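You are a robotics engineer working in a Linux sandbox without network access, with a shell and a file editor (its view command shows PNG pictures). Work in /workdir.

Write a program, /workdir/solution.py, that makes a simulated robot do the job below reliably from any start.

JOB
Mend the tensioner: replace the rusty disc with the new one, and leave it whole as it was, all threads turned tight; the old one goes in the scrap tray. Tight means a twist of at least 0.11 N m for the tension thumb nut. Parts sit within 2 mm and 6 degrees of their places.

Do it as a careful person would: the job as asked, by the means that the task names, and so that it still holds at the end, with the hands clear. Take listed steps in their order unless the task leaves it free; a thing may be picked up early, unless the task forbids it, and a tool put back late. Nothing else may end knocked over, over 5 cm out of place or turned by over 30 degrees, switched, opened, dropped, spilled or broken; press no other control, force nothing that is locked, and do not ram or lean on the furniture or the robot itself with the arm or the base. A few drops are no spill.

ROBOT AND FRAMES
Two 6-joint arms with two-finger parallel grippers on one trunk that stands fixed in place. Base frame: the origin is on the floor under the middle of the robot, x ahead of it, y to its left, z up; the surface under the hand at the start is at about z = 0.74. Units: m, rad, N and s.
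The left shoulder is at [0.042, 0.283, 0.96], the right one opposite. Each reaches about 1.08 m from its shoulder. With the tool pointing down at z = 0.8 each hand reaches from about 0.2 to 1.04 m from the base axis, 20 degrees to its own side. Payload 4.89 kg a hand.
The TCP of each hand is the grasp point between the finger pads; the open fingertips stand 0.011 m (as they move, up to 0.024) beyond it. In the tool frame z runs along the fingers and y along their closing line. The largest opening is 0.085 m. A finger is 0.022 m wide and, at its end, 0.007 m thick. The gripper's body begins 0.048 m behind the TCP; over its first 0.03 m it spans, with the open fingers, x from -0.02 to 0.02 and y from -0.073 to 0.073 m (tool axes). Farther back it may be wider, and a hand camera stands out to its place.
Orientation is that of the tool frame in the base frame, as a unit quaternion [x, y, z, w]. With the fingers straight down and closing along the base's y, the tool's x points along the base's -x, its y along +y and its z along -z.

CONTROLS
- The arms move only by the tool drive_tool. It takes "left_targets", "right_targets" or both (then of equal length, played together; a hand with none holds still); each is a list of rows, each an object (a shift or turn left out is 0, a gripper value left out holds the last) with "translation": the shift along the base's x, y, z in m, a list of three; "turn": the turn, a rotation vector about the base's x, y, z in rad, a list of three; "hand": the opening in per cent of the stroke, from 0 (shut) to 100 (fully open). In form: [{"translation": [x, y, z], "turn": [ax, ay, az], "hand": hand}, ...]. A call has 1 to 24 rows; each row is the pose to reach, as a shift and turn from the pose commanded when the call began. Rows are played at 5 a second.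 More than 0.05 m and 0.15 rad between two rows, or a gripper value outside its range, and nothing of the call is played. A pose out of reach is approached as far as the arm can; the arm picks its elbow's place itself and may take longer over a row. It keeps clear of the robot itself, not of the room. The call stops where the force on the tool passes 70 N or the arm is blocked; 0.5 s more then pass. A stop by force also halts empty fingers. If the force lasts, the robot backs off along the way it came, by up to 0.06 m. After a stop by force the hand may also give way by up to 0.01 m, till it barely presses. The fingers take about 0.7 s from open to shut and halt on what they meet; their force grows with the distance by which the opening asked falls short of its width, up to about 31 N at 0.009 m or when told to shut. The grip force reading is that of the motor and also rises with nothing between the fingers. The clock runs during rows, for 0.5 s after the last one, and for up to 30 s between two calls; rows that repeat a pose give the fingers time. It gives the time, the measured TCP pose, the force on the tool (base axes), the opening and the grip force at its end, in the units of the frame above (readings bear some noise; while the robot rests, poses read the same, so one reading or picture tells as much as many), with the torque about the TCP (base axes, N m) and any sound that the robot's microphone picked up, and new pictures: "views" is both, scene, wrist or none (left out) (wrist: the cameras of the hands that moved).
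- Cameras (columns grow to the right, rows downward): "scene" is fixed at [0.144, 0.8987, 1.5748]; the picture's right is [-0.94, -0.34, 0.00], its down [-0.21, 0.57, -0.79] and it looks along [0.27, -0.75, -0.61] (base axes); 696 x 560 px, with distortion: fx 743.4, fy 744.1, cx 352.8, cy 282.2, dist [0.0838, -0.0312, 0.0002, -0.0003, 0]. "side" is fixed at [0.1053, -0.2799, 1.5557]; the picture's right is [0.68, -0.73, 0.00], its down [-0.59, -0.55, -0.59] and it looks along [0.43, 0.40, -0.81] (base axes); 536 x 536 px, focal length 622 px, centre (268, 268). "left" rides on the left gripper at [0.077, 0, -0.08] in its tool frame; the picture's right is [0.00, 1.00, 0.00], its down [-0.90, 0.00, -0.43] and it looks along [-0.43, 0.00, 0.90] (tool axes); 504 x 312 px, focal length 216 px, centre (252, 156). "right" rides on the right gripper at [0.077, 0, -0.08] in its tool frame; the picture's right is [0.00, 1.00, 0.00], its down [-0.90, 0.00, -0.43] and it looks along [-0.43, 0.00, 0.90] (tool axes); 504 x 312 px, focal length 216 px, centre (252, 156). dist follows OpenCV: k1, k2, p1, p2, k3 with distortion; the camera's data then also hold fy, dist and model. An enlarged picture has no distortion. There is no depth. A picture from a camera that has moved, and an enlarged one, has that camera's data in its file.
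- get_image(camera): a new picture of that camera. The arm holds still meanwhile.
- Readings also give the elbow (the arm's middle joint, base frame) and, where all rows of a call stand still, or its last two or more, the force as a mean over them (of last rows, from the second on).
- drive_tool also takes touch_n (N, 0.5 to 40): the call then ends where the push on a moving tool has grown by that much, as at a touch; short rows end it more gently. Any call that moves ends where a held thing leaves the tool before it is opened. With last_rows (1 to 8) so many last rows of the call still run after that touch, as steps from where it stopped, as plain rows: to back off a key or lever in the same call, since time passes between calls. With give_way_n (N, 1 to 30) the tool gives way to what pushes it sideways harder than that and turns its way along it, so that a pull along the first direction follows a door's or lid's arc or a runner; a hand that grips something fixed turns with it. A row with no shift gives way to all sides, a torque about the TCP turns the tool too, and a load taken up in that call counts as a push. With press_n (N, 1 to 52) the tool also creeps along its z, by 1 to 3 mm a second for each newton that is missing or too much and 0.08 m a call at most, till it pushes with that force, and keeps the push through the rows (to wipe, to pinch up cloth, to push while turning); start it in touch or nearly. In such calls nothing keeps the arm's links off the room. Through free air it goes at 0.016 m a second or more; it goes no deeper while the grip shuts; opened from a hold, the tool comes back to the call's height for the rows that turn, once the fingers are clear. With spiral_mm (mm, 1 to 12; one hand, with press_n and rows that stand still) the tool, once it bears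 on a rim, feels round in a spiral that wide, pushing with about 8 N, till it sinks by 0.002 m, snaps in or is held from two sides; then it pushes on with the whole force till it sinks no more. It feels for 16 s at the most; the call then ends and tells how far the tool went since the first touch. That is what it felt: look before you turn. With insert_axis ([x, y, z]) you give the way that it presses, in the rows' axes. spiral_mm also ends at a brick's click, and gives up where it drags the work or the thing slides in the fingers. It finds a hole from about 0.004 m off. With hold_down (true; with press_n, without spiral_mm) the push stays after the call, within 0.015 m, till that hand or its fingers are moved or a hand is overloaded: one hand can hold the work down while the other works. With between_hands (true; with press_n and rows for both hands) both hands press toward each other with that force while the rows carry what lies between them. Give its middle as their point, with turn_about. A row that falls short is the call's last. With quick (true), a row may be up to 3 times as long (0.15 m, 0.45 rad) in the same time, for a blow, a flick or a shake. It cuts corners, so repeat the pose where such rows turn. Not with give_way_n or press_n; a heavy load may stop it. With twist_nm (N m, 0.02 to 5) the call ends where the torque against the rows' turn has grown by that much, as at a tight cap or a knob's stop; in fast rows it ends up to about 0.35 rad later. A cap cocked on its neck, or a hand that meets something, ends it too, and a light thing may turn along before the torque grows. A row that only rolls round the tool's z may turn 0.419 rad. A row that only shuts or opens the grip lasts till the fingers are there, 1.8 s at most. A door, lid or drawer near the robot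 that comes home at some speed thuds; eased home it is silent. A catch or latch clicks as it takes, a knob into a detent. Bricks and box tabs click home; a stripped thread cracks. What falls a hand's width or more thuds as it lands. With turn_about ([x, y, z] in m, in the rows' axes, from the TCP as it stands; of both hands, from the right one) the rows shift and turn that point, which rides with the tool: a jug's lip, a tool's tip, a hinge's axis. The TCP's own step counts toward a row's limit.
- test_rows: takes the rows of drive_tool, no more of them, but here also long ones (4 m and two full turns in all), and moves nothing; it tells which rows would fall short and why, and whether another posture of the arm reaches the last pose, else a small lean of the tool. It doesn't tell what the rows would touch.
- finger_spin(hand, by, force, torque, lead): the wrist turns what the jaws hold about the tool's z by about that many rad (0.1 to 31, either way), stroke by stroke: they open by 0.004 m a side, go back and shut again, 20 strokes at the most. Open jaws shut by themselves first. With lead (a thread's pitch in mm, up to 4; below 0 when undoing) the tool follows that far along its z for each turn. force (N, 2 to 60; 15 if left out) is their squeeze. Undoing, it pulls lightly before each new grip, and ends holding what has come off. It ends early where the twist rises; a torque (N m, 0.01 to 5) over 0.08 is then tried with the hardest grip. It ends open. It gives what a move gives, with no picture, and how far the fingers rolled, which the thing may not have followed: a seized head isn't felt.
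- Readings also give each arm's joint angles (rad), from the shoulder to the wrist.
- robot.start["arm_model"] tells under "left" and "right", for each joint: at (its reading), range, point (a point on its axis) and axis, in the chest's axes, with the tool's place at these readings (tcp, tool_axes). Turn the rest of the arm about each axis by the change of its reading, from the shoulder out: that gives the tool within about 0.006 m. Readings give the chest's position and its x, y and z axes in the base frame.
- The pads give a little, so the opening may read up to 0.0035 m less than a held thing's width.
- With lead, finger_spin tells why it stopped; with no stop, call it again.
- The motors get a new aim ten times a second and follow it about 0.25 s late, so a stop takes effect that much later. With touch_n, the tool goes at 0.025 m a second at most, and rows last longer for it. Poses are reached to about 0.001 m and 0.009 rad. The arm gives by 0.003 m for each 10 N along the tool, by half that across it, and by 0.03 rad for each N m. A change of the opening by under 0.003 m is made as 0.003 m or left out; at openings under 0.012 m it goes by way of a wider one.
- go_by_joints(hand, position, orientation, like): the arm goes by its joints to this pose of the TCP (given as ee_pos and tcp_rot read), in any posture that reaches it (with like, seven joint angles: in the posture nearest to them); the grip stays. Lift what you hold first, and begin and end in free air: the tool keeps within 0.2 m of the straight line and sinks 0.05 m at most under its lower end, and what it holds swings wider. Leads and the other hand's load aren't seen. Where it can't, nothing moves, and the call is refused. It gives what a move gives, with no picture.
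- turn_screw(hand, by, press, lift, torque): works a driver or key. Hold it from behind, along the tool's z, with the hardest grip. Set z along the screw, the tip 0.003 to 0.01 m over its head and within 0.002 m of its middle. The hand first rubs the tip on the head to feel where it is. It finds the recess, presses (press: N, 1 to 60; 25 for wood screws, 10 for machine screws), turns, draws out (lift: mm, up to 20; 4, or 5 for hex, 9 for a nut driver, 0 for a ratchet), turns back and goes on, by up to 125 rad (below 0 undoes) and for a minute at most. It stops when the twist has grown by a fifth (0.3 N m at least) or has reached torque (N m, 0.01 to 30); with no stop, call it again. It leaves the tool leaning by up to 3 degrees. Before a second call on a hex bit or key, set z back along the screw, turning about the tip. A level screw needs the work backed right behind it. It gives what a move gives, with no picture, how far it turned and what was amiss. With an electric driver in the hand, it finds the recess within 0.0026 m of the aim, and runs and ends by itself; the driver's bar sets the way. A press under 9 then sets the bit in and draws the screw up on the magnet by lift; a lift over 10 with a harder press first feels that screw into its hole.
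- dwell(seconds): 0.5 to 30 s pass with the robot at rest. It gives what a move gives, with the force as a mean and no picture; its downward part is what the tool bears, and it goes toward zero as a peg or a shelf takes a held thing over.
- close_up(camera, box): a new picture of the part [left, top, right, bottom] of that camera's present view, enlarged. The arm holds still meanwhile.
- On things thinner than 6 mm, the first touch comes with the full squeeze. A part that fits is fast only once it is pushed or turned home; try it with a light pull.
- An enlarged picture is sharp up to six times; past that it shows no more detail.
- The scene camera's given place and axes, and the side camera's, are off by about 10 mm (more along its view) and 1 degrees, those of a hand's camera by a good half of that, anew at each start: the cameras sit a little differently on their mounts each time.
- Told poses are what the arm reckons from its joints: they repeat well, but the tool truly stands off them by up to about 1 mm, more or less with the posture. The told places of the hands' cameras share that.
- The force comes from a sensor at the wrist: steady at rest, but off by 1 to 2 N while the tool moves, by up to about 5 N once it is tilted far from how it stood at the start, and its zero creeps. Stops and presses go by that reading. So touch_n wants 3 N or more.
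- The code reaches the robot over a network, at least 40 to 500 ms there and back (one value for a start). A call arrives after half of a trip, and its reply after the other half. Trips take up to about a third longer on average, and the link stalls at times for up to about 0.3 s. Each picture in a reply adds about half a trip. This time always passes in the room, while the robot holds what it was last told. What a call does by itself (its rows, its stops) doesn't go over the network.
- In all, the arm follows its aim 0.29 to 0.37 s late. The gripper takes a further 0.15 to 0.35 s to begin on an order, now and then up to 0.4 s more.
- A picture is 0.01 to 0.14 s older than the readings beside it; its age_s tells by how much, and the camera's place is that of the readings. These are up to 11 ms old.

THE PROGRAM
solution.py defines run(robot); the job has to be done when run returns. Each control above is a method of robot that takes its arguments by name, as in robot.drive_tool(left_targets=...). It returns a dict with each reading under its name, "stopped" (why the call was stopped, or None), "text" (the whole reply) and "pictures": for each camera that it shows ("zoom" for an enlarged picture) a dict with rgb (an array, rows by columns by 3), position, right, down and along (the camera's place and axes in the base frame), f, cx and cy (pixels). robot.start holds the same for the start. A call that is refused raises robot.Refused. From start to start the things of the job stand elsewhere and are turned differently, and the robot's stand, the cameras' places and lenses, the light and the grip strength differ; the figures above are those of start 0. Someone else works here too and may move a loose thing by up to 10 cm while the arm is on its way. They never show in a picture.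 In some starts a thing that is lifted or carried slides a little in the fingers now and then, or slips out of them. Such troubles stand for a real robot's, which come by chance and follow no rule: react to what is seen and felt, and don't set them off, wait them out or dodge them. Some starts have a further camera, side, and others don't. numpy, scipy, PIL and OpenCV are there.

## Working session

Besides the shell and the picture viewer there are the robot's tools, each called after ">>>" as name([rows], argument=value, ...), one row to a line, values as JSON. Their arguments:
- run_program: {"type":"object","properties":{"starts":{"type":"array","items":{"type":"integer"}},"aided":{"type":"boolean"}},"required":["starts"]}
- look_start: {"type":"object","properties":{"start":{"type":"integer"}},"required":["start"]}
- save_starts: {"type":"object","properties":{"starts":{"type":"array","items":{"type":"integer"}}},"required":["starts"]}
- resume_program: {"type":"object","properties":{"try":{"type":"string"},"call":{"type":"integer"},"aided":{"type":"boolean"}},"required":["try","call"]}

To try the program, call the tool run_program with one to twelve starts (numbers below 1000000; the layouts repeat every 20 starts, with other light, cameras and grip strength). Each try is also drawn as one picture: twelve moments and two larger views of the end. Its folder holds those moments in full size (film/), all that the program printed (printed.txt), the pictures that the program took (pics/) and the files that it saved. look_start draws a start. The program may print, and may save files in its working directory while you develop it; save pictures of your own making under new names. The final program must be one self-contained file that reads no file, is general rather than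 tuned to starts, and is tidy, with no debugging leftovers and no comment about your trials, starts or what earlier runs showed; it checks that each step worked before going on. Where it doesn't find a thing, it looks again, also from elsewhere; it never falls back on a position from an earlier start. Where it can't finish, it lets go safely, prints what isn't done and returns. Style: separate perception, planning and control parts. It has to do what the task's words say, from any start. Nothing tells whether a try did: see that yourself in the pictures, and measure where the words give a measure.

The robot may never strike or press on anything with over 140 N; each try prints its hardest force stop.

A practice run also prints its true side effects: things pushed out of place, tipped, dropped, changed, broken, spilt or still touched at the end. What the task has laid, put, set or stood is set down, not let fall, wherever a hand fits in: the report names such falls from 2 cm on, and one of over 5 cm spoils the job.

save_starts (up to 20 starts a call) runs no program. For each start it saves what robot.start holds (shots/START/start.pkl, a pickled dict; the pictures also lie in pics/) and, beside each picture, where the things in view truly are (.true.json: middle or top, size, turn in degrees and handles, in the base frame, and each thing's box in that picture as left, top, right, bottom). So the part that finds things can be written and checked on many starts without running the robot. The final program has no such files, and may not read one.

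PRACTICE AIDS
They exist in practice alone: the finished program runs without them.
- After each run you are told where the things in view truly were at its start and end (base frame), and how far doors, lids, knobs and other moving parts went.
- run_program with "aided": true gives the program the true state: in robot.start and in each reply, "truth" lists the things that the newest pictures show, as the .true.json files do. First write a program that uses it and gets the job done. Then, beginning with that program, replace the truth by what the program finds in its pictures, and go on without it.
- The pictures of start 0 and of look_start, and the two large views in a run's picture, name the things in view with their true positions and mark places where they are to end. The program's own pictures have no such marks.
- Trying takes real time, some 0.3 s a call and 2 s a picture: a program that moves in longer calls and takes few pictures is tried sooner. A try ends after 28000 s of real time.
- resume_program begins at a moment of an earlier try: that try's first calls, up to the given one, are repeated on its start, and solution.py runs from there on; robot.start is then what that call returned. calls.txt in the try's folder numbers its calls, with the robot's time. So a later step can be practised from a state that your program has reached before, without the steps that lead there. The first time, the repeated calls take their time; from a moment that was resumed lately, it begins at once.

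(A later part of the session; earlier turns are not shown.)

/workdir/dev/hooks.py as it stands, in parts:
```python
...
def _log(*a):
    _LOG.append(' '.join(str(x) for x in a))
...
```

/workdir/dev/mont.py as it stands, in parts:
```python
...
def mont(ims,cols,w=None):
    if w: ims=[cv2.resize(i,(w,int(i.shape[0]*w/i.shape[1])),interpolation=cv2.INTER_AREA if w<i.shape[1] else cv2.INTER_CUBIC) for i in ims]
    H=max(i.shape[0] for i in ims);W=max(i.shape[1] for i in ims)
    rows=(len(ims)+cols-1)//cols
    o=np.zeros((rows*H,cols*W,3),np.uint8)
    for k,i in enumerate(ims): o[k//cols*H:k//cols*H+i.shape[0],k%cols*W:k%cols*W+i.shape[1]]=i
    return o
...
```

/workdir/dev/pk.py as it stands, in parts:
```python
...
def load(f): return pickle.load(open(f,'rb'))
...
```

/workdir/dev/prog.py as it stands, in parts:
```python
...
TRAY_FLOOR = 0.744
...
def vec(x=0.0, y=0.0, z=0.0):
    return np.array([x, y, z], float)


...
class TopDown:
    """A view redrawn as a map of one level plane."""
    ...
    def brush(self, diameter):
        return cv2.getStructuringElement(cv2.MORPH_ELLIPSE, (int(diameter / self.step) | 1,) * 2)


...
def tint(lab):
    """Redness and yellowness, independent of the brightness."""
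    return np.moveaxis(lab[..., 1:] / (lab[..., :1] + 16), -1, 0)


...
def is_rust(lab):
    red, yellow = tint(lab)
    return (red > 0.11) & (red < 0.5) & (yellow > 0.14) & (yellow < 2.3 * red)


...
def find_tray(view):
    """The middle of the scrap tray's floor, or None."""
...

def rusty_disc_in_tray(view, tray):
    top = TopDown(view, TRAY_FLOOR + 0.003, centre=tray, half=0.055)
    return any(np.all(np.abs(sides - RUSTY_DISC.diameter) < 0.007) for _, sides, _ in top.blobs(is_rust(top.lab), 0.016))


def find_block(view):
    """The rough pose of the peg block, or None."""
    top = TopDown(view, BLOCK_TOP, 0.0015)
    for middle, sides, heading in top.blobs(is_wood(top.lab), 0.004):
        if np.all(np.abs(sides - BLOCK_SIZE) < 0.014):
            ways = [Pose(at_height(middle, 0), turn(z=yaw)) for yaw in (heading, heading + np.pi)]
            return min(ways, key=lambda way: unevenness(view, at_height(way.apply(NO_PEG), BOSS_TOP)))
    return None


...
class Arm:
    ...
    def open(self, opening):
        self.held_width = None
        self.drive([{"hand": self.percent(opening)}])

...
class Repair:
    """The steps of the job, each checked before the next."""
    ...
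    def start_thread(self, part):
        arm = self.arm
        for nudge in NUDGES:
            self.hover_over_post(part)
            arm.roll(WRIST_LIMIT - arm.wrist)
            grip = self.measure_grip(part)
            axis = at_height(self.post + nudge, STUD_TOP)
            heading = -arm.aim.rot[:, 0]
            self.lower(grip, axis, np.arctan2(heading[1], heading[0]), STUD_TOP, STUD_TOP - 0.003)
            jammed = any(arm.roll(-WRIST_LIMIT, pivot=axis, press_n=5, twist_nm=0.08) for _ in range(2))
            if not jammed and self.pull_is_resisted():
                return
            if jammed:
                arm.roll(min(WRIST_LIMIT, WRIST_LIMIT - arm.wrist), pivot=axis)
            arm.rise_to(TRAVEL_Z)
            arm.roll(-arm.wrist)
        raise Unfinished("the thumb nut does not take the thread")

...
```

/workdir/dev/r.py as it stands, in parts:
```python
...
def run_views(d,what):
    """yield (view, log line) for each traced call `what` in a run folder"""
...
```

```bash
cd /workdir && for f in dev/build.py dev/hooks.py dev/inj_err.py dev/r.py dev/g.py dev/ana.py dev/mont.py; do echo "=== $f"; cat $f; done
```

```text
=== dev/build.py
import sys
s=open('/workdir/dev/prog.py').read()
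if 'final' not in sys.argv:
    s+='''
TRACED_FUNCS='find_nut_pair calibrate rust_share find_tray rusty_disc_in_tray find_block fit_block steel_share measure_held'.split()
TRACED_METHODS='feel_nut_top close_on lower pull_is_resisted park fit scrap start_thread screw_down unscrew take_from_post take_from_peg'.split()
'''
    for f in sys.argv[1:]: s+='\n'+open(f).read()
    s+=open('/workdir/dev/hooks.py').read()
open('/workdir/solution.py','w').write(s)
=== dev/hooks.py


# ---------------- development hooks ----------------
import pickle as _pk, sys as _sys, traceback as _tb, time as _time
_LOG=[]
def _log(*a):
    _LOG.append(' '.join(str(x) for x in a))
def _fmt(x):
    if isinstance(x,Pose): return f"({(x.pos*1000).round(1).tolist()} r{np.degrees(rotvec(x.rot)).round(1).tolist()})"
    if isinstance(x,np.ndarray): return str((x*1000).round(1).tolist())
    if isinstance(x,(tuple,list)): return '['+' '.join(map(_fmt,x))+']'
    if isinstance(x,(float,np.floating)): return f"{x:.4f}"
    if isinstance(x,Part): return x.name
    if isinstance(x,View): return 'view'
    return str(x)[:60]
class _Rec:
    def __init__(s,r): s.r=r; s.start=r.start; s.Refused=r.Refused; s.calls=[]; s.ev=[]
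    def __getattr__(s,name):
        def f(**kw):
            rep=getattr(s.r,name)(**kw)
            lite={k:v for k,v in rep.items() if k!='pictures'}; lite['pictures']={c:{k:v for k,v in p.items() if k!='rgb'} for c,p in rep.get('pictures',{}).items()}
            s.calls.append((name,kw,lite))
            extra=[x for x in rep['text'].split('\n') if x.strip() and "an f, cx" not in x and not x.startswith(('left_','right_','chest','t:','left joints','right joints','stopped','picture','zoom'))]
            opts={k:v for k,v in kw.items() if not k.endswith('targets') and k not in('box','camera','hand')}
            _log(f"  #{len(s.calls)} {name[:6]} t{rep.get('t')} {rep.get('left_ee_pos')} j{(rep.get('left_joint angles') or [0])[-1]} w{rep.get('left_gripper_width')} F{rep.get('left_force')} T{(rep.get('left_torque') or [0])[-1]}",opts or '',(rep.get("stopped") or "").replace("the force on the tool changed by as much as was asked","touch").split("; the commanded")[0][:160],[e[:200] for e in extra] or '')
            return rep
        return f
def _trace(f,name):
    def g(*a,**k):
        try: r=f(*a,**k)
        except Exception as e:
            _log('*',name,'raised',repr(e)); raise
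        _log('*',name,*[_fmt(x) for x in a if isinstance(x,Part)],'->',_fmt(r)); return r
    return g
for _n in TRACED_FUNCS:
    if _n in globals(): globals()[_n]=_trace(globals()[_n],_n)
for _n in TRACED_METHODS:
    if hasattr(Repair,_n): setattr(Repair,_n,_trace(getattr(Repair,_n),_n))
_run=run
def run(robot):
    rec=_Rec(robot); t=_time.time()
    try: _run(rec)
    except Exception: print(_tb.format_exc()[-1200:])
    finally:
        open('log.txt','w').write('\n'.join(_LOG)+'\n')
        _pk.dump(({**robot.start,'pictures':{'left':robot.start['pictures']['left'],'right':robot.start['pictures']['right']}},rec.calls),open('rec.pkl','wb'))
        print('calls',len(rec.calls),'sim',rec.calls[-1][2].get('t'),'real',round(_time.time()-t))
=== dev/inj_err.py
# dev only: the first in-hand measurement of every carry is made wrong, as if the part had slid after it
_mg=Repair.measure_grip
def _measure_grip(self,part):
    g=_mg(self,part)
    st=self.__dict__.setdefault('_inj',dict(rng=np.random.default_rng(int(abs(self.arm.robot.start['left_ee_pos'][0])*1e4)),seen={}))
    import sys as _s
    key=(part.name,_s._getframe(1).f_code.co_name)
    st['seen'][key]=st['seen'].get(key,0)+1
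    if st['seen'][key]==1:
        e=st['rng'].uniform(0.0012,0.004); a=st['rng'].uniform(0,2*np.pi)
        d=vec(e*np.cos(a),e*np.sin(a),st['rng'].choice([0,0.0025]))
        _log('! inject',key,(d*1000).round(1))
        return Pose(g.pos+d,g.rot)
    return g
Repair.measure_grip=_measure_grip
=== dev/r.py
# views out of a hooked run
from g import *
import re,json,os
def run_views(d,what):
    """yield (view, log line) for each traced call `what` in a run folder"""
    start,calls=pickle.load(open(d+'/rec.pkl','rb'))
    L=open(d+'/log.txt').read().split('\n')
    tool0=Pose(np.array(start['left_ee_pos']),Rotation.from_quat(start['left_tcp_rot']).as_matrix())
    told=tool0.inverse().then(Arm.camera_pose(start['pictures']['left']))
    mount=told; n=0; level=0; first=True
    for l in L:
        m=re.match(r'  #(\d+) ',l)
        if m: n=int(m[1])
        m=re.match(r'\* calibrate -> \[\(\[(.*?)\] r\[(.*?)\]\)',l)
        if m: mount=Pose(np.array(eval(m[1]))/1000,turn(*np.radians(eval(m[2]))))
        if l.startswith('* feel_nut_top ->') and first:
            level=float(l.split()[-1])-NUT_TOP; first=False; mount=Pose(mount.pos-vec(z=level),mount.rot)
        if l.startswith('* '+what) or (what=='close' and 'close_ ' in l):
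            k=n
            while calls[k-1][0]!='close_up': k-=1
            j=k
            while 'left_ee_pos' not in calls[j-1][2]: j-=1
            pic=dict(calls[k-1][2]['pictures']['zoom']); pic['rgb']=cv2.imread(sorted(glob.glob(d+'/pics/*_zoom.png'),key=lambda f:int(f.split('/')[-1].split('_')[0]))[sum(c[0]=='close_up' for c in calls[:k])-1])[:,:,::-1].copy()
            v=View(pic,Pose(np.array(calls[j-1][2]['left_ee_pos'])-vec(z=level),Arm.camera_pose(pic).rot@told.rot.T),mount)
            v.rgb=pic['rgb']; v.name=d.split('start')[-1]+'#%d'%k; v.width=calls[j-1][2]['left_gripper_width']
            yield v,l
PARTS={p.name:p for p in (NUT,SPRING,WASHER,UPPER_DISC,RUSTY_DISC,NEW_DISC)}
=== dev/g.py
import sys,glob,pickle,numpy as np,cv2
sys.path.insert(0,'/workdir/dev')
import prog
from prog import *
from pk import load
from mont import mont
np.set_printoptions(precision=3,suppress=True,linewidth=200)
s_,c_=0.43,np.sqrt(1-0.43**2)
MR=np.array([[0,1,0],[-c_,0,-s_],[-s_,0,c_]]).T
NOM=Pose(vec(0.077,0,-0.08),MR)
MOUNTS=pickle.load(open('/workdir/dev/mounts.pkl','rb'))
def view(f,mount=NOM):
    d=load(f); p=d['pic']
    v=View(p,Pose(np.array(d['pos']),Arm.camera_pose(p).rot@MR.T),mount); v.rgb=p['rgb']; v.truth=d['truth']; v.name=f.split('start')[-1][:-4]; v.width=d['width']
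    return v
def cview(f):
    s=int(f.split('start')[-1].split('/')[0]); return view(f,Pose(*MOUNTS[s][:2]))
def draw(v,*pts,scale=2,gamma=0.7,text=None):
    im=((v.rgb[:,:,::-1]/255.)**gamma*255).astype(np.uint8); im=cv2.resize(im,None,fx=scale,fy=scale,interpolation=cv2.INTER_CUBIC)
    for P,c in zip(pts,[(0,255,0),(0,0,255),(255,0,0),(0,255,255)]*5):
        for p in np.reshape(P,(-1,2)):
            if np.all(np.abs(p)<5000): cv2.circle(im,tuple(int(x) for x in ((p+0.5)*scale-0.5)*16),int(12*max(1,scale/1.5)),c,-1,cv2.LINE_AA,4)
    cv2.putText(im,getattr(v,'name','')+' '+(text or ''),(3,14),0,0.5,(0,255,255),1)
    return im
def T(v,name): return [t for t in v.truth if t['name']==name and ('centre' in t or 'top' in t)]
=== dev/ana.py
import sys,re,glob,numpy as np
for d in sys.argv[1:]:
    L=open(d+'/log.txt').read().split('\n')
    held=[re.match(r'\* measure_held (.*) -> \[\(\[(.*?)\] r\[(.*?)\]\) (.*)\]',l) for l in L]; held=[m for m in held if m]
    hs=' '.join(f"{m[1].split()[0][:2]}:{eval(m[2])[0]:+.1f},{eval(m[2])[2]:.1f}"+(f",t{(eval(m[3])[1]%360-180):.0f}" if abs(eval(m[3])[1]%360-180)>2 else '') for m in held)
    q=min([float(m[4]) for m in held] or [0])
    B=np.array([eval(m[1])[:2]+(float(m[2]),) for m in [re.match(r'\* fit_block -> \[\(\[(.*?)\] r.*\) (.*)\]',l) for l in L] if m] or [[0,0,0]])
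    Tr=np.array([eval(l.split('->')[1]) for l in L if l.startswith('* find_tray -> [')] or [[0,0,0]])
    cal=[l.split()[-1][:4] for l in L if l.startswith('* calibrate')]
    low=[l.split()[-1][3:] for l in L if l.startswith('* lower')]
    top=[l.split()[-1] for l in L if l.startswith('* feel_nut_top')]
    fs=[re.search(r"rolled: ([-\d.]+)",l)[1]+('' if 'torque asked' in l else '!') for l in L if ' finger ' in l]
    print(d.split('_start')[-1],'cal',*cal,'top',*top,'blk',np.ptp(B[:,:2],axis=0).round(1),'q%.2f'%B[:,2].min(),'tray',np.ptp(Tr[:,:2],axis=0).round(0),'spin',*fs,'hq%.2f'%q,[l for l in L if 'raised' in l][:1] or '')
    print('    ',hs); print('    ',*low)
=== dev/mont.py
import sys,cv2,numpy as np
def mont(ims,cols,w=None):
    if w: ims=[cv2.resize(i,(w,int(i.shape[0]*w/i.shape[1])),interpolation=cv2.INTER_AREA if w<i.shape[1] else cv2.INTER_CUBIC) for i in ims]
    H=max(i.shape[0] for i in ims);W=max(i.shape[1] for i in ims)
    rows=(len(ims)+cols-1)//cols
    o=np.zeros((rows*H,cols*W,3),np.uint8)
    for k,i in enumerate(ims): o[k//cols*H:k//cols*H+i.shape[0],k%cols*W:k%cols*W+i.shape[1]]=i
    return o
if __name__=='__main__':
    out,cols,w=sys.argv[1],int(sys.argv[2]),int(sys.argv[3])
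    ims=[]
    for f in sys.argv[4:]:
        i=cv2.imread(f)
        if w: i=cv2.resize(i,(w,int(i.shape[0]*w/i.shape[1])),interpolation=cv2.INTER_AREA)
        cv2.putText(i,f[-28:],(3,12),0,0.4,(0,255,255),1); ims.append(i)
    cv2.imwrite(out,mont(ims,cols))
```

```bash
cd /workdir && python3 dev/build.py final && cat > /tmp/t1.py <<'EOF'
import sys; sys.path.insert(0,'/workdir/dev')
from r import *
def share(view,tray):
    top=TopDown(view,TRAY_FLOOR+0.003,centre=tray,half=0.055)
    red,yellow=tint(top.lab)
    floor=np.median(red)
    m=((red<0.6*floor)&(red>0.15*floor)&(yellow>0.5*red)&top.seen).astype(np.float32)
    b=top.brush(0.026).astype(np.float32); hole=top.brush(0.012); k=(len(b)-len(hole))//2
    b[k:k+len(hole),k:k+len(hole)]-=hole
    s=cv2.filter2D(m,-1,b/b.sum())
    m2=is_rust(top.lab).astype(np.float32)
    return s.max(),cv2.filter2D(m2,-1,b/b.sum()).max(),floor,top
ims=[]
for d in sorted(glob.glob('/workdir/runs/01[1-4]_*')):
    vs=list(run_views(d,'find_tray'))
    out=[]
    for v,l in vs[-2:]:
        tray=find_tray(v)
        if tray is None: out.append(None); continue
        a,b,f,top=share(v,tray); out.append('%.2f %.2f f%.2f'%(a,b,f))
        if len(ims)<24: ims.append((cv2.cvtColor(top.lab,cv2.COLOR_Lab2BGR)*255).astype(np.uint8))
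    print(d[-14:],out)
cv2.imwrite('/workdir/dev/m1.png',mont(ims,8,160))
EOF
python3 /tmp/t1.py
```

```text
ns/011_start20 ['0.17 0.15 f0.75', '1.00 1.00 f0.73']
ns/011_start31 ['0.14 0.13 f0.76', '1.00 1.00 f0.74']
ns/012_start26 ['0.16 0.15 f0.74', '1.00 1.00 f0.72']
ns/012_start32 ['0.23 0.23 f0.77', '1.00 1.00 f0.74']
ns/012_start33 ['0.00 0.14 f0.72', '1.00 1.00 f0.70']
ns/012_start34 ['0.13 0.19 f0.76', '1.00 1.00 f0.74']
ns/012_start35 ['0.15 0.13 f0.84', '1.00 1.00 f0.82']
ns/012_start36 ['0.18 0.17 f0.76', '1.00 1.00 f0.74']
ns/012_start37 ['0.15 0.23 f0.71', '1.00 1.00 f0.70']
ns/012_start38 ['0.22 0.12 f0.77', '1.00 1.00 f0.74']
ns/012_start39 ['0.10 0.17 f0.72', '1.00 1.00 f0.69']
ns/012_start41 ['0.19 0.14 f0.73', '1.00 1.00 f0.71']
/013_start1006 ['0.14 0.26 f0.74', '1.00 1.00 f0.72']
/013_start2015 ['0.16 0.16 f0.79', '1.00 1.00 f0.76']
013_start30013 ['0.22 0.22 f0.75', '1.00 1.00 f0.73']
13_start400019 ['0.20 0.20 f0.76', '1.00 1.00 f0.73']
ns/013_start42 ['0.20 0.14 f0.71', '1.00 1.00 f0.67']
ns/013_start43 ['0.14 0.20 f0.77', '1.00 1.00 f0.75']
ns/013_start44 ['0.22 0.23 f0.75', '1.00 1.00 f0.73']
ns/013_start45 ['0.22 0.15 f0.79', '1.00 1.00 f0.76']
ns/013_start47 ['0.17 0.21 f0.76', '1.00 1.00 f0.74']
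ns/013_start48 ['0.17 0.16 f0.76', '1.00 1.00 f0.74']
ns/013_start49 ['0.06 0.19 f0.73', '1.00 1.00 f0.70']
ns/013_start50 ['0.13 0.14 f0.81', '1.00 1.00 f0.79']
ns/014_start20 ['0.16 0.15 f0.75', '1.00 1.00 f0.73']
ns/014_start26 ['0.16 0.14 f0.74', '1.00 1.00 f0.72']
ns/014_start31 ['0.13 0.13 f0.76', '1.00 1.00 f0.74']
ns/014_start33 ['0.00 0.15 f0.72', '1.00 1.00 f0.69']
ns/014_start38 ['0.20 0.13 f0.76', '1.00 1.00 f0.74']
ns/014_start44 ['0.21 0.23 f0.75', '1.00 1.00 f0.73']
```

View /workdir/start0/pics/000_scene.png

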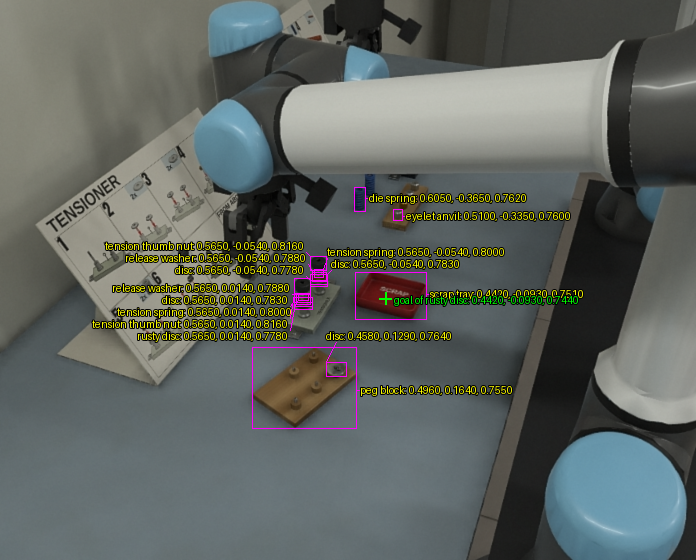

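```bash
cd /workdir && ls runs/014_start33 runs/014_start33/pics | head -30; ls shots | head -30; python3 - <<'EOF'
import json,glob
f=sorted(glob.glob('/workdir/shots/0/pics/*.true.json')+glob.glob('/workdir/shots/0/*.true.json'))
print(f)
for t in (json.load(open(f[0])) if isinstance(json.load(open(f[0])),list) else json.load(open(f[0])).get('things')): print(t)
EOF
sed -n 222,246p runs/014_start33/log.txt | cut -c1-250; grep -n "#22[5-9]\|#23[0-6]" runs/014_start33/log.txt | cut -c1-330
```

```text
runs/014_start33:
calls.txt
film
film.png
log.txt
pics
printed.txt
rec.pkl
solution.py

runs/014_start33/pics:
000_left.json
000_left.png
000_right.json
000_right.png
000_scene.json
000_scene.png
000_side.json
000_side.png
004_zoom.json
004_zoom.png
006_zoom.json
006_zoom.png
009_zoom.json
009_zoom.png
011_zoom.json
011_zoom.png
014_zoom.json
014_zoom.png
016_zoom.json
0
1
10
11
12
13
14
15
16
17
18
19
2
3
4
5
6
7
8
9
['/workdir/shots/0/pics/000_left.true.json', '/workdir/shots/0/pics/000_right.true.json', '/workdir/shots/0/pics/000_scene.true.json', '/workdir/shots/0/pics/000_side.true.json']
{'name': 'disc', 'centre': [0.458, 0.129, 0.764], 'size': [0.03, 0.029, 0.004], 'yaw': -110.0, 'tilt': 0, 'foot_top_z': [0.762, 0.766], 'box': [179, 55, 199, 77]}
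{'name': 'disc', 'centre': [0.565, 0.014, 0.783], 'size': [0.03, 0.029, 0.004], 'yaw': -90.0, 'tilt': 180, 'foot_top_z': [0.78, 0.785], 'box': [114, 128, 133, 146]}
{'name': 'release washer', 'centre': [0.565, 0.014, 0.788], 'size': [0.024, 0.023, 0.006], 'yaw': -90.0, 'tilt': 0, 'foot_top_z': [0.785, 0.791], 'box': [114, 130, 130, 145]}
{'name': 'tension spring', 'centre': [0.565, 0.014, 0.8], 'size': [0.016, 0.015, 0.018], 'yaw': -90.0, 'tilt': 0, 'foot_top_z': [0.791, 0.809], 'box': [116, 134, 126, 143]}
{'name': 'disc', 'centre': [0.565, -0.054, 0.778], 'size': [0.03, 0.029, 0.004], 'yaw': -90.0, 'tilt': 0, 'foot_top_z': [0.776, 0.78], 'box': [79, 127, 95, 143]}
{'name': 'disc', 'centre': [0.565, -0.054, 0.783], 'size': [0.03, 0.029, 0.004], 'yaw': -90.0, 'tilt': 180, 'foot_top_z': [0.78, 0.785], 'box': [72, 128, 92, 146]}
{'name': 'release washer', 'centre': [0.565, -0.054, 0.788], 'size': [0.024, 0.023, 0.006], 'yaw': -90.0, 'tilt': 0, 'foot_top_z': [0.785, 0.791], 'box': [71, 130, 89, 145]}
{'name': 'tension spring', 'centre': [0.565, -0.054, 0.8], 'size': [0.016, 0.015, 0.018], 'yaw': -90.0, 'tilt': 0, 'foot_top_z': [0.791, 0.809], 'box': [72, 134, 84, 144]}
{'name': 'tension thumb nut', 'centre': [0.565, 0.014, 0.816], 'size': [0.026, 0.025, 0.014], 'yaw': -90.0, 'tilt': 0, 'foot_top_z': [0.809, 0.823], 'box': [101, 135, 123, 154]}
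{'name': 'tension thumb nut', 'centre': [0.565, -0.054, 0.816], 'size': [0.026, 0.025, 0.014], 'yaw': -90.0, 'tilt': 0, 'foot_top_z': [0.809, 0.823], 'box': [54, 135, 79, 154]}
{'name': 'rusty disc', 'centre': [0.565, 0.014, 0.778], 'size': [0.03, 0.029, 0.004], 'yaw': -90.0, 'tilt': 0, 'foot_top_z': [0.776, 0.78], 'box': [120, 127, 135, 143]}
{'name': 'scrap tray', 'top': [0.442, -0.093, 0.744], 'size': [0.104, 0.079], 'yaw': 179.0}
{'name': 'peg block', 'centre': [0.496, 0.164, 0.755], 'size': [0.14, 0.092, 0.03], 'yaw': -110.0, 'tilt': 0, 'foot_top_z': [0.74, 0.77], 'box': [168, 45, 264, 129]}
{'name': 'scrap tray', 'centre': [0.442, -0.093, 0.751], 'size': [0.11, 0.085, 0.022], 'yaw': 179.0, 'tilt': 0, 'foot_top_z': [0.74, 0.762], 'box': [0, 9, 86, 92]}
{'name': 'eyelet anvil', 'centre': [0.51, -0.335, 0.76], 'size': [0.018, 0.018, 0.029], 'yaw': -90.0, 'tilt': 0, 'foot_top_z': [0.746, 0.775]}
{'name': 'die spring', 'centre': [0.605, -0.365, 0.762], 'size': [0.023, 0.022, 0.045], 'yaw': -90.0, 'tilt': 0, 'foot_top_z': [0.74, 0.785]}
  #151 drive_ t241.7 [0.6168, 0.111, 0.8359] j0.29 w0.0291 F[0.4, -0.1, -0.1] T-0.01 {'touch_n': 6} stopped in row 3 (left hand): touch 
* lower -> 0.8127
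  #152 drive_ t243.0 [0.617, 0.111, 0.8709] j0.29 w0.0291 F[-0.1, -0.3, -0.4] T-0.02   
  #153 drive_ t244.2 [0.6155, 0.1134, 0.8705] j0.295 w0.0291 F[-0.4, -0.4, -0.3] T0.0   
  #154 close_ tNone None j0 wNone FNone T0   
* measure_held new disc -> [([0.4, -0.1, 19.7] r[-0.0, -177.9, -0.0]) 0.6306]
  #155 drive_ t245.6 [0.6145, 0.1138, 0.8394] j0.3 w0.0291 F[-0.1, 0.2, 0.2] T0.03   
  #156 drive_ t249.6 [0.6146, 0.1136, 0.7964] j0.3 w0.0291 F[-0.1, -0.1, 0.8] T0.02 {'touch_n': 4} stopped in row 15 (left hand): touch 
* lower -> 0.7764
  #157 drive_ t251.1 [0.6146, 0.1136, 0.7964] j0.3 w0.0392 F[-0.3, 0.0, 0.6] T0.02   
  #158 drive_ t252.8 [0.6143, 0.1137, 0.8699] j0.3 w0.0392 F[-0.2, -0.2, -0.6] T-0.02   
* fit new disc -> None
  #159 drive_ t254.8 [0.7252, 0.2537, 0.8904] j0.051 w0.0392 F[-0.7, -0.1, -0.3] T-0.01   
  #160 close_ tNone None j0 wNone FNone T0   
* find_block -> ([695.1, 253.8, 0.0] r[0.0, 0.0, -82.5])
* fit_block -> [([695.2, 253.9, -0.3] r[0.0, 0.0, -82.4]) 0.9544]
  #161 drive_ t257.0 [0.7254, 0.2124, 0.8404] j-0.543 w0.0392 F[0.2, 0.4, 0.3] T0.01   
  #162 close_ tNone None j0 wNone FNone T0   
* fit_block -> [([695.4, 254.0, -0.1] r[0.0, 0.0, -82.4]) 0.6899]
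  #163 drive_ t258.2 [0.7245, 0.2127, 0.8071] j-0.543 w0.0392 F[-0.1, 0.1, 0.2] T0.02   
  #164 drive_ t259.9 [0.7247, 0.2128, 0.783] j-0.541 w0.0392 F[-0.2, 0.3, 0.3] T0.01 {'touch_n': 6}  
  #165 drive_ t261.4 [0.7247, 0.2128, 0.783] j-0.543 w0.0296 F[0.0, 0.0, 0.4] T0.0   
* close_on upper disc -> True
  #166 drive_ t263.3 [0.725, 0.2127, 0.8702] j-0.541 w0.0296 F[-0.1, 0.2, -1.0] T-0.02   
* take_from_peg upper disc -> None
338:  #225 close_ tNone None j0 wNone FNone T0   
341:  #226 drive_ t342.7 [0.6161, 0.116, 0.8397] j2.84 w0.0243 F[-0.1, 0.0, 0.3] T0.01   
342:  #227 drive_ t344.3 [0.616, 0.1158, 0.8342] j2.84 w0.0243 F[0.2, 0.1, 1.1] T0.01 {'touch_n': 4} stopped in row 3 (left hand): touch 
344:  #228 drive_ t349.2 [0.6147, 0.1109, 0.8341] j0.0 w0.0243 F[-1.8, 0.5, 6.9] T0.02 {'press_n': 5, 'twist_nm': 0.08, 'turn_about': [-0.0013405332300239214, -0.0023580374621249706, -0.018403302288636292]}  
345:  #229 drive_ t352.5 [0.6147, 0.1133, 0.8329] j-1.623 w0.0243 F[-2.7, 1.2, -4.4] T0.03 {'press_n': 5, 'twist_nm': 0.08, 'turn_about': [0.00027132920689054707, 0.002768521328882931, -0.018299999999999983]} stopped in row 14 (left hand): the force on the tool passed its limit at 70 N (the readings are from after the stop) ['st
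346:  #230 drive_ t357.4 [0.6156, 0.1136, 0.8344] j1.223 w0.0243 F[-0.5, 0.8, 0.0] T-0.01 {'turn_about': [0.00027132920689054707, 0.00036852132888293143, -0.017100000000000004]}  ['stops so far: 1, the hardest at 70 N']
347:  #231 drive_ t358.8 [0.6158, 0.1134, 0.8702] j1.223 w0.0243 F[-0.4, 0.3, -0.6] T-0.01   ['stops so far: 1, the hardest at 70 N']
348:  #232 drive_ t360.1 [0.6157, 0.1133, 0.8703] j0.005 w0.0243 F[-0.2, 0.2, -0.5] T-0.01   ['stops so far: 1, the hardest at 70 N']
349:  #233 drive_ t361.6 [0.6151, 0.1139, 0.8699] j0.29 w0.0243 F[-0.3, 0.0, -0.2] T-0.02   ['stops so far: 1, the hardest at 70 N']
350:  #234 close_ tNone None j0 wNone FNone T0   
352:  #235 drive_ t363.9 [0.6154, 0.1138, 0.8699] j2.852 w0.0243 F[-0.3, 0.0, 0.1] T-0.01   ['stops so far: 1, the hardest at 70 N']
353:  #236 close_ tNone None j0 wNone FNone T0   
```

```bash
cd /workdir && python3 - <<'EOF'
s=open('dev/prog.py').read()
old=s[s.index('def rusty_disc_in_tray'):s.index('def find_block')]
new='''def rusty_disc_in_tray(view, tray):
    """Whether a ring of the disc's size on the tray's floor is brown rather than red or white."""
    top = TopDown(view, TRAY_FLOOR + 0.003, centre=tray, half=0.055)
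    red, yellow = tint(top.lab)
    red_share = red / np.median(red)
    brown = (red_share > 0.15) & (red_share < 0.6) & (yellow > 0.5 * red) & top.seen
    face = top.brush(0.026) - np.pad(top.brush(0.012), 7)
    return cv2.filter2D(brown.astype(np.float32), -1, face / face.sum()).max() > 0.65


'''
s=s.replace(old,new)
s=s.replace("pivot=axis, press_n=5, twist_nm=0.08)","pivot=axis, press_n=5, twist_nm=0.08, touch_n=18)")
open('dev/prog.py','w').write(s)
EOF
cat > /tmp/t2.py <<'EOF'
import sys; sys.path.insert(0,'/workdir/dev')
from r import *
for d in sorted(glob.glob('/workdir/runs/01[1-4]_*')):
    vs=list(run_views(d,'find_tray'))
    print([int(rusty_disc_in_tray(v,find_tray(v))) for v,l in vs[-2:]],end=' ')
EOF
python3 /tmp/t2.py; python3 dev/build.py dev/inj_err.py
```

```text
[0, 1] [0, 1] [0, 1] [0, 1] [0, 1] [0, 1] [0, 1] [0, 1] [0, 1] [0, 1] [0, 1] [0, 1] [0, 1] [0, 1] [0, 1] [0, 1] [0, 1] [0, 1] [0, 1] [0, 1] [0, 1] [0, 1] [0, 1] [0, 1] [0, 1] [0, 1] [0, 1] [0, 1] [0, 1] [0, 1] 
```

>>> run_program(starts=[33,44])

```text
start 33: the program ran to its end; ended at 501 s after 274 calls; force stops 0; side effects: none; picture: runs/015_start33/film.png
truly, at the start (base frame, m): disc middle [0.677, 0.209, 0.764], turned -82.0 degrees; disc middle [0.615, 0.114, 0.783], turned -90.0 degrees; release washer middle [0.615, 0.114, 0.788], turned -90.0 degrees; tension spring middle [0.615, 0.114, 0.8], turned -90.0 degrees; disc middle [0.615, 0.046, 0.778], turned -90.0 degrees; disc middle [0.615, 0.046, 0.783], turned -90.0 degrees; release washer middle [0.615, 0.046, 0.788], turned -90.0 degrees; tension spring middle [0.615, 0.046, 0.8], turned -90.0 degrees; tension thumb nut middle [0.615, 0.114, 0.816], turned -90.0 degrees; tension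 thumb nut middle [0.615, 0.046, 0.816], turned -90.0 degrees; rusty disc middle [0.615, 0.114, 0.778], turned -90.0 degrees; scrap tray top [0.539, -0.092, 0.744], turned -103.0 degrees; eyelet anvil middle [0.56, -0.235, 0.76], turned -90.0 degrees; scrap tray middle [0.539, -0.092, 0.751], turned -103.0 degrees; hook anvil middle [0.56, -0.275, 0.76], turned -90.0 degrees; die spring middle [0.655, -0.265, 0.762], turned -90.0 degrees
truly, at the end (base frame, m): disc middle [0.615, 0.114, 0.778], turned -44.0 degrees; disc middle [0.615, 0.114, 0.783], turned -90.0 degrees; release washer middle [0.615, 0.114, 0.788], turned -89.0 degrees; tension spring middle [0.615, 0.114, 0.8], turned -90.0 degrees; disc middle [0.615, 0.046, 0.778], turned -90.0 degrees; disc middle [0.615, 0.046, 0.783], turned -90.0 degrees; release washer middle [0.615, 0.046, 0.788], turned -90.0 degrees; tension spring middle [0.615, 0.046, 0.8], turned -90.0 degrees; tension thumb nut middle [0.615, 0.114, 0.816], turned 100.0 degrees; tension thumb nut middle [0.615, 0.046, 0.816], turned -90.0 degrees; rusty disc middle [0.54, -0.092, 0.746], turned -90.0 degrees; scrap tray top [0.539, -0.092, 0.744], turned -103.0 degrees; scrap tray middle [0.539, -0.092, 0.751], turned -103.0 degrees; eyelet anvil middle [0.56, -0.355, 0.76], turned -90.0 degrees; hook punch middle [0.56, -0.705, 0.768], turned -90.0 degrees; eyelet anvil middle [0.56, -0.315, 0.76], turned -90.0 degrees
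The tensioner is mended and the rusty disc lies in the scrap tray.
calls 274 sim 500.9 real 646

start 44: the program ran to its end; ended at 609 s after 292 calls; force stops 0; side effects: none; picture: runs/015_start44/film.png
truly, at the start (base frame, m): disc middle [0.474, 0.185, 0.764], turned -73.0 degrees; disc middle [0.565, 0.064, 0.783], turned -90.0 degrees; release washer middle [0.565, 0.064, 0.788], turned -90.0 degrees; tension spring middle [0.565, 0.064, 0.8], turned -90.0 degrees; disc middle [0.565, -0.004, 0.778], turned -90.0 degrees; disc middle [0.565, -0.004, 0.783], turned -90.0 degrees; release washer middle [0.565, -0.004, 0.788], turned -90.0 degrees; tension spring middle [0.565, -0.004, 0.8], turned -90.0 degrees; tension thumb nut middle [0.565, 0.064, 0.816], turned -90.0 degrees; tension thumb nut middle [0.565, -0.004, 0.816], turned -90.0 degrees; rusty disc middle [0.565, 0.064, 0.778], turned -90.0 degrees; scrap tray top [0.448, -0.032, 0.744], turned -77.0 degrees; die spring middle [0.605, -0.315, 0.762], turned -90.0 degrees; die spring middle [0.605, -0.38, 0.762], turned -90.0 degrees; eyelet anvil middle [0.51, -0.285, 0.76], turned -90.0 degrees; hook anvil middle [0.51, -0.325, 0.76], turned -90.0 degrees
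truly, at the end (base frame, m): disc middle [0.565, 0.064, 0.778], turned -44.0 degrees; disc middle [0.565, 0.064, 0.783], turned -90.0 degrees; release washer middle [0.565, 0.064, 0.788], turned -111.0 degrees; tension spring middle [0.565, 0.064, 0.8], turned -90.0 degrees; disc middle [0.565, -0.004, 0.778], turned -90.0 degrees; disc middle [0.565, -0.004, 0.783], turned -90.0 degrees; release washer middle [0.565, -0.004, 0.788], turned -90.0 degrees; tension spring middle [0.565, -0.004, 0.8], turned -90.0 degrees; tension thumb nut middle [0.565, 0.064, 0.816], turned -7.0 degrees; tension thumb nut middle [0.565, -0.004, 0.816], turned -90.0 degrees; rusty disc middle [0.448, -0.031, 0.746], turned -90.0 degrees; scrap tray top [0.448, -0.032, 0.744], turned -77.0 degrees; scrap tray middle [0.448, -0.032, 0.751], turned -77.0 degrees; eyelet anvil middle [0.51, -0.405, 0.76], turned -90.0 degrees; leaflet middle [0.758, 0.123, 0.873], turned -90.0 degrees; eyelet anvil middle [0.51, -0.365, 0.76], turned -90.0 degrees
The tensioner is mended and the rusty disc lies in the scrap tray.
calls 292 sim 609.2 real 758
```

```bash
cd /workdir && for s in 33 44; do grep -n "inject ('thumb nut', 'start_thread')" -A14 runs/015_start$s/log.txt | sed -e "s/'turn_about': \[[^]]*\]//" | cut -c1-230; echo; done; grep -c spiral runs/015_*/log.txt
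```

```text
348:! inject ('thumb nut', 'start_thread') [0.  2.7 2.5]
349-  #232 drive_ t350.1 [0.616, 0.116, 0.843] j2.841 w0.0248 F[0.1, -0.1, 0.2] T0.01   
350-  #233 drive_ t351.6 [0.6162, 0.116, 0.8368] j2.841 w0.0248 F[0.0, 0.1, 0.4] T0.02 {'touch_n': 4} stopped in row 3 (left hand): touch 
351-* lower -> 0.8130
352-  #234 drive_ t356.6 [0.6152, 0.1109, 0.8371] j0.002 w0.0248 F[1.2, 0.3, 4.3] T-0.01 {'press_n': 5, 'twist_nm': 0.08, 'touch_n': 18, }  
353-  #235 drive_ t361.9 [0.6138, 0.1139, 0.8356] j-2.857 w0.0248 F[0.4, -7.9, 3.4] T0.01 {'press_n': 5, 'twist_nm': 0.08, 'touch_n': 18, }  
354-  #236 drive_ t363.6 [0.6138, 0.114, 0.8356] j-2.861 w0.0243 F[-0.6, -2.8, -0.5] T0.02 {'touch_n': 5} stopped in row 6 (left hand): touch 
355-  #237 drive_ t364.7 [0.6138, 0.114, 0.8356] j-2.857 w0.0248 F[1.4, -8.8, -0.7] T0.01   
356-* pull_is_resisted -> True
357-* start_thread thumb nut -> None
358-  #238 drive_ t366.7 [0.6138, 0.1139, 0.8356] j-2.857 w0.0347 F[0.0, -0.2, 0.2] T0.0   
359-  #239 drive_ t367.8 [0.6142, 0.1167, 0.8557] j-2.859 w0.0347 F[-0.2, 0.3, -0.6] T-0.03   
360-  #240 drive_ t369.9 [0.6141, 0.1166, 0.8558] j-0.002 w0.0347 F[-0.1, 0.4, 0.0] T0.0   
361-  #241 drive_ t371.4 [0.615, 0.1153, 0.8558] j0.291 w0.0347 F[0.2, 0.2, 0.0] T0.0   
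362-  #242 drive_ t372.6 [0.6146, 0.1153, 0.8347] j0.291 w0.0347 F[0.1, 0.6, 0.3] T0.01   

377:! inject ('thumb nut', 'start_thread') [1.5 1.5 0. ]
378-  #251 drive_ t464.8 [0.5655, 0.0662, 0.8406] j2.848 w0.0253 F[0.6, -0.4, 0.3] T0.02   
379-  #252 drive_ t466.6 [0.5652, 0.0662, 0.8369] j2.848 w0.0249 F[0.9, -0.2, 1.4] T0.02 {'touch_n': 4} stopped in row 3 (left hand): touch 
380-* lower -> 0.8158
381-  #253 drive_ t471.8 [0.5651, 0.0636, 0.8353] j0.002 w0.0249 F[-2.9, 4.2, 6.2] T0.02 {'press_n': 5, 'twist_nm': 0.08, 'touch_n': 18, }  
382-  #254 drive_ t477.1 [0.5643, 0.0638, 0.8348] j-2.847 w0.0249 F[-1.6, 3.9, 4.4] T0.04 {'press_n': 5, 'twist_nm': 0.08, 'touch_n': 18, }  
383-  #255 drive_ t479.3 [0.5644, 0.0638, 0.8348] j-2.848 w0.0249 F[-2.1, 2.0, 1.2] T0.02 {'touch_n': 5} stopped in row 6 (left hand): touch 
384-  #256 drive_ t480.8 [0.5644, 0.0638, 0.8348] j-2.848 w0.0249 F[-0.7, 4.2, 1.2] T0.01   
385-* pull_is_resisted -> True
386-* start_thread thumb nut -> None
387-  #257 drive_ t482.9 [0.5643, 0.0638, 0.8348] j-2.848 w0.0356 F[0.6, -0.3, 0.5] T0.02   
388-  #258 drive_ t484.6 [0.5649, 0.0623, 0.8555] j-2.847 w0.0356 F[0.4, 0.0, 0.1] T-0.01   
389-  #259 drive_ t487.0 [0.5649, 0.0625, 0.8553] j-0.002 w0.0356 F[0.8, 0.0, -0.2] T0.0   
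390-  #260 drive_ t488.9 [0.5652, 0.0637, 0.855] j0.391 w0.0356 F[0.0, -0.4, 0.2] T0.01   
391-  #261 drive_ t490.4 [0.5655, 0.0634, 0.8358] j0.389 w0.0356 F[0.1, 0.2, 0.3] T0.02   

runs/015_start33/log.txt:0
runs/015_start44/log.txt:0
```

```bash
cd /workdir && cat > dev/inj_post.py <<'EOF'
# dev only: the post's place is made wrong by 2 mm once the rusty disc is in the tray
_sc=Repair.scrap
def _scrap(self,part):
    _sc(self,part)
    a=np.random.default_rng(int(abs(self.arm.robot.start['left_ee_pos'][0])*1e4)).uniform(0,2*np.pi)
    d=vec(np.cos(a),np.sin(a))*0.0021
    _log('! inject post',(d*1000).round(1))
    self.post=self.post+d
Repair.scrap=_scrap
EOF
python3 dev/build.py dev/inj_post.py
```

```text
(no output)
```

>>> run_program(starts=[21,27,29])

```text
start 21: the program ran to its end; ended at 544 s after 280 calls; force stops 0; side effects: none; picture: runs/016_start21/film.png
truly, at the start (base frame, m): disc middle [0.452, 0.133, 0.764], turned -91.0 degrees; disc middle [0.565, 0.014, 0.783], turned -90.0 degrees; release washer middle [0.565, 0.014, 0.788], turned -90.0 degrees; tension spring middle [0.565, 0.014, 0.8], turned -90.0 degrees; disc middle [0.565, -0.054, 0.778], turned -90.0 degrees; disc middle [0.565, -0.054, 0.783], turned -90.0 degrees; release washer middle [0.565, -0.054, 0.788], turned -90.0 degrees; tension spring middle [0.565, -0.054, 0.8], turned -90.0 degrees; tension thumb nut middle [0.565, 0.014, 0.816], turned -90.0 degrees; tension thumb nut middle [0.565, -0.054, 0.816], turned -90.0 degrees; rusty disc middle [0.565, 0.014, 0.778], turned -90.0 degrees; scrap tray top [0.448, -0.09, 0.744], turned -83.0 degrees; die spring middle [0.605, -0.365, 0.762], turned -90.0 degrees; die spring middle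 [0.605, -0.43, 0.762], turned -90.0 degrees; eyelet anvil middle [0.51, -0.335, 0.76], turned -90.0 degrees; hook anvil middle [0.51, -0.375, 0.76], turned -90.0 degrees
truly, at the end (base frame, m): disc middle [0.565, 0.013, 0.778], turned -144.0 degrees; disc middle [0.565, 0.013, 0.783], turned -90.0 degrees; release washer middle [0.565, 0.013, 0.788], turned -90.0 degrees; tension spring middle [0.565, 0.013, 0.8], turned -89.0 degrees; disc middle [0.565, -0.054, 0.778], turned -90.0 degrees; disc middle [0.565, -0.054, 0.783], turned -90.0 degrees; release washer middle [0.565, -0.054, 0.788], turned -90.0 degrees; tension spring middle [0.565, -0.054, 0.8], turned -90.0 degrees; tension thumb nut middle [0.565, 0.014, 0.816], turned -123.0 degrees; tension thumb nut middle [0.565, -0.054, 0.816], turned -90.0 degrees; rusty disc middle [0.449, -0.09, 0.746], turned -89.0 degrees; scrap tray top [0.448, -0.09, 0.744], turned -83.0 degrees; peg block middle [0.477, 0.177, 0.755], turned -91.0 degrees; eyelet anvil middle [0.51, -0.455, 0.76], turned -90.0 degrees; scrap tray middle [0.448, -0.09, 0.751], turned -83.0 degrees; eyelet anvil middle [0.51, -0.415, 0.76], turned -90.0 degrees
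The tensioner is mended and the rusty disc lies in the scrap tray.
calls 280 sim 543.6 real 773

start 27: the program ran to its end; ended at 546 s after 289 calls; force stops 0; side effects: none; picture: runs/016_start27/film.png
truly, at the start (base frame, m): disc middle [0.532, 0.139, 0.764], turned -94.0 degrees; disc middle [0.565, 0.014, 0.783], turned -90.0 degrees; release washer middle [0.565, 0.014, 0.788], turned -90.0 degrees; tension spring middle [0.565, 0.014, 0.8], turned -90.0 degrees; disc middle [0.565, -0.054, 0.778], turned -90.0 degrees; disc middle [0.565, -0.054, 0.783], turned -90.0 degrees; release washer middle [0.565, -0.054, 0.788], turned -90.0 degrees; tension spring middle [0.565, -0.054, 0.8], turned -90.0 degrees; tension thumb nut middle [0.565, 0.014, 0.816], turned -90.0 degrees; tension thumb nut middle [0.565, -0.054, 0.816], turned -90.0 degrees; rusty disc middle [0.565, 0.014, 0.778], turned -90.0 degrees; scrap tray top [0.596, -0.182, 0.744], turned -77.0 degrees; peg block middle [0.559, 0.182, 0.755], turned -94.0 degrees; scrap tray middle [0.596, -0.182, 0.751], turned -77.0 degrees; die spring middle [0.605, -0.365, 0.762], turned -90.0 degrees; eyelet anvil middle [0.51, -0.335, 0.76], turned -90.0 degrees
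truly, at the end (base frame, m): disc middle [0.565, 0.014, 0.778], turned -138.0 degrees; disc middle [0.566, 0.014, 0.783], turned -90.0 degrees; release washer middle [0.565, 0.013, 0.788], turned -108.0 degrees; tension spring middle [0.566, 0.014, 0.8], turned -91.0 degrees; disc middle [0.565, -0.054, 0.778], turned -90.0 degrees; disc middle [0.565, -0.054, 0.783], turned -90.0 degrees; release washer middle [0.565, -0.054, 0.788], turned -90.0 degrees; tension spring middle [0.565, -0.054, 0.8], turned -90.0 degrees; tension thumb nut middle [0.565, 0.014, 0.816], turned 146.0 degrees; tension thumb nut middle [0.565, -0.054, 0.816], turned -90.0 degrees; rusty disc middle [0.596, -0.182, 0.746], turned -104.0 degrees; scrap tray top [0.596, -0.182, 0.744], turned -77.0 degrees; eyelet anvil middle [0.51, -0.455, 0.76], turned -90.0 degrees; eyelet anvil middle [0.51, -0.415, 0.76], turned -90.0 degrees; peg block middle [0.559, 0.182, 0.755], turned -94.0 degrees; hook anvil middle [0.51, -0.375, 0.76], turned -90.0 degrees
The tensioner is mended and the rusty disc lies in the scrap tray.
calls 289 sim 546.3 real 778

start 29: the program ran to its end; ended at 575 s after 273 calls; force stops 0; side effects: none; picture: runs/016_start29/film.png
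truly, at the start (base frame, m): disc middle [0.458, 0.164, 0.764], turned -61.0 degrees; disc middle [0.565, 0.064, 0.783], turned -90.0 degrees; release washer middle [0.565, 0.064, 0.788], turned -90.0 degrees; tension spring middle [0.565, 0.064, 0.8], turned -90.0 degrees; disc middle [0.565, -0.004, 0.778], turned -90.0 degrees; disc middle [0.565, -0.004, 0.783], turned -90.0 degrees; release washer middle [0.565, -0.004, 0.788], turned -90.0 degrees; tension spring middle [0.565, -0.004, 0.8], turned -90.0 degrees; tension thumb nut middle [0.565, 0.064, 0.816], turned -90.0 degrees; tension thumb nut middle [0.565, -0.004, 0.816], turned -90.0 degrees; rusty disc middle [0.565, 0.064, 0.778], turned -90.0 degrees; scrap tray top [0.542, -0.161, 0.744], turned -86.0 degrees; peg block middle [0.458, 0.215, 0.755], turned -61.0 degrees; eyelet anvil middle [0.51, -0.285, 0.76], turned -90.0 degrees; scrap tray middle [0.542, -0.161, 0.751], turned -86.0 degrees; hook anvil middle [0.51, -0.325, 0.76], turned -90.0 degrees
truly, at the end (base frame, m): disc middle [0.566, 0.064, 0.778], turned -44.0 degrees; disc middle [0.566, 0.064, 0.783], turned -90.0 degrees; release washer middle [0.565, 0.063, 0.788], turned -91.0 degrees; tension spring middle [0.565, 0.065, 0.8], turned -90.0 degrees; disc middle [0.565, -0.004, 0.778], turned -90.0 degrees; disc middle [0.565, -0.004, 0.783], turned -90.0 degrees; release washer middle [0.565, -0.004, 0.788], turned -90.0 degrees; tension spring middle [0.565, -0.004, 0.8], turned -90.0 degrees; tension thumb nut middle [0.565, 0.064, 0.816], turned -17.0 degrees; tension thumb nut middle [0.565, -0.004, 0.816], turned -90.0 degrees; rusty disc middle [0.543, -0.161, 0.746], turned -90.0 degrees; scrap tray top [0.542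, -0.161, 0.744], turned -86.0 degrees; eyelet anvil middle [0.51, -0.405, 0.76], turned -90.0 degrees; peg block middle [0.458, 0.216, 0.755], turned -61.0 degrees; eyelet anvil middle [0.51, -0.365, 0.76], turned -90.0 degrees; hook anvil middle [0.51, -0.325, 0.76], turned -90.0 degrees
The tensioner is mended and the rusty disc lies in the scrap tray.
calls 273 sim 575.1 real 811
```

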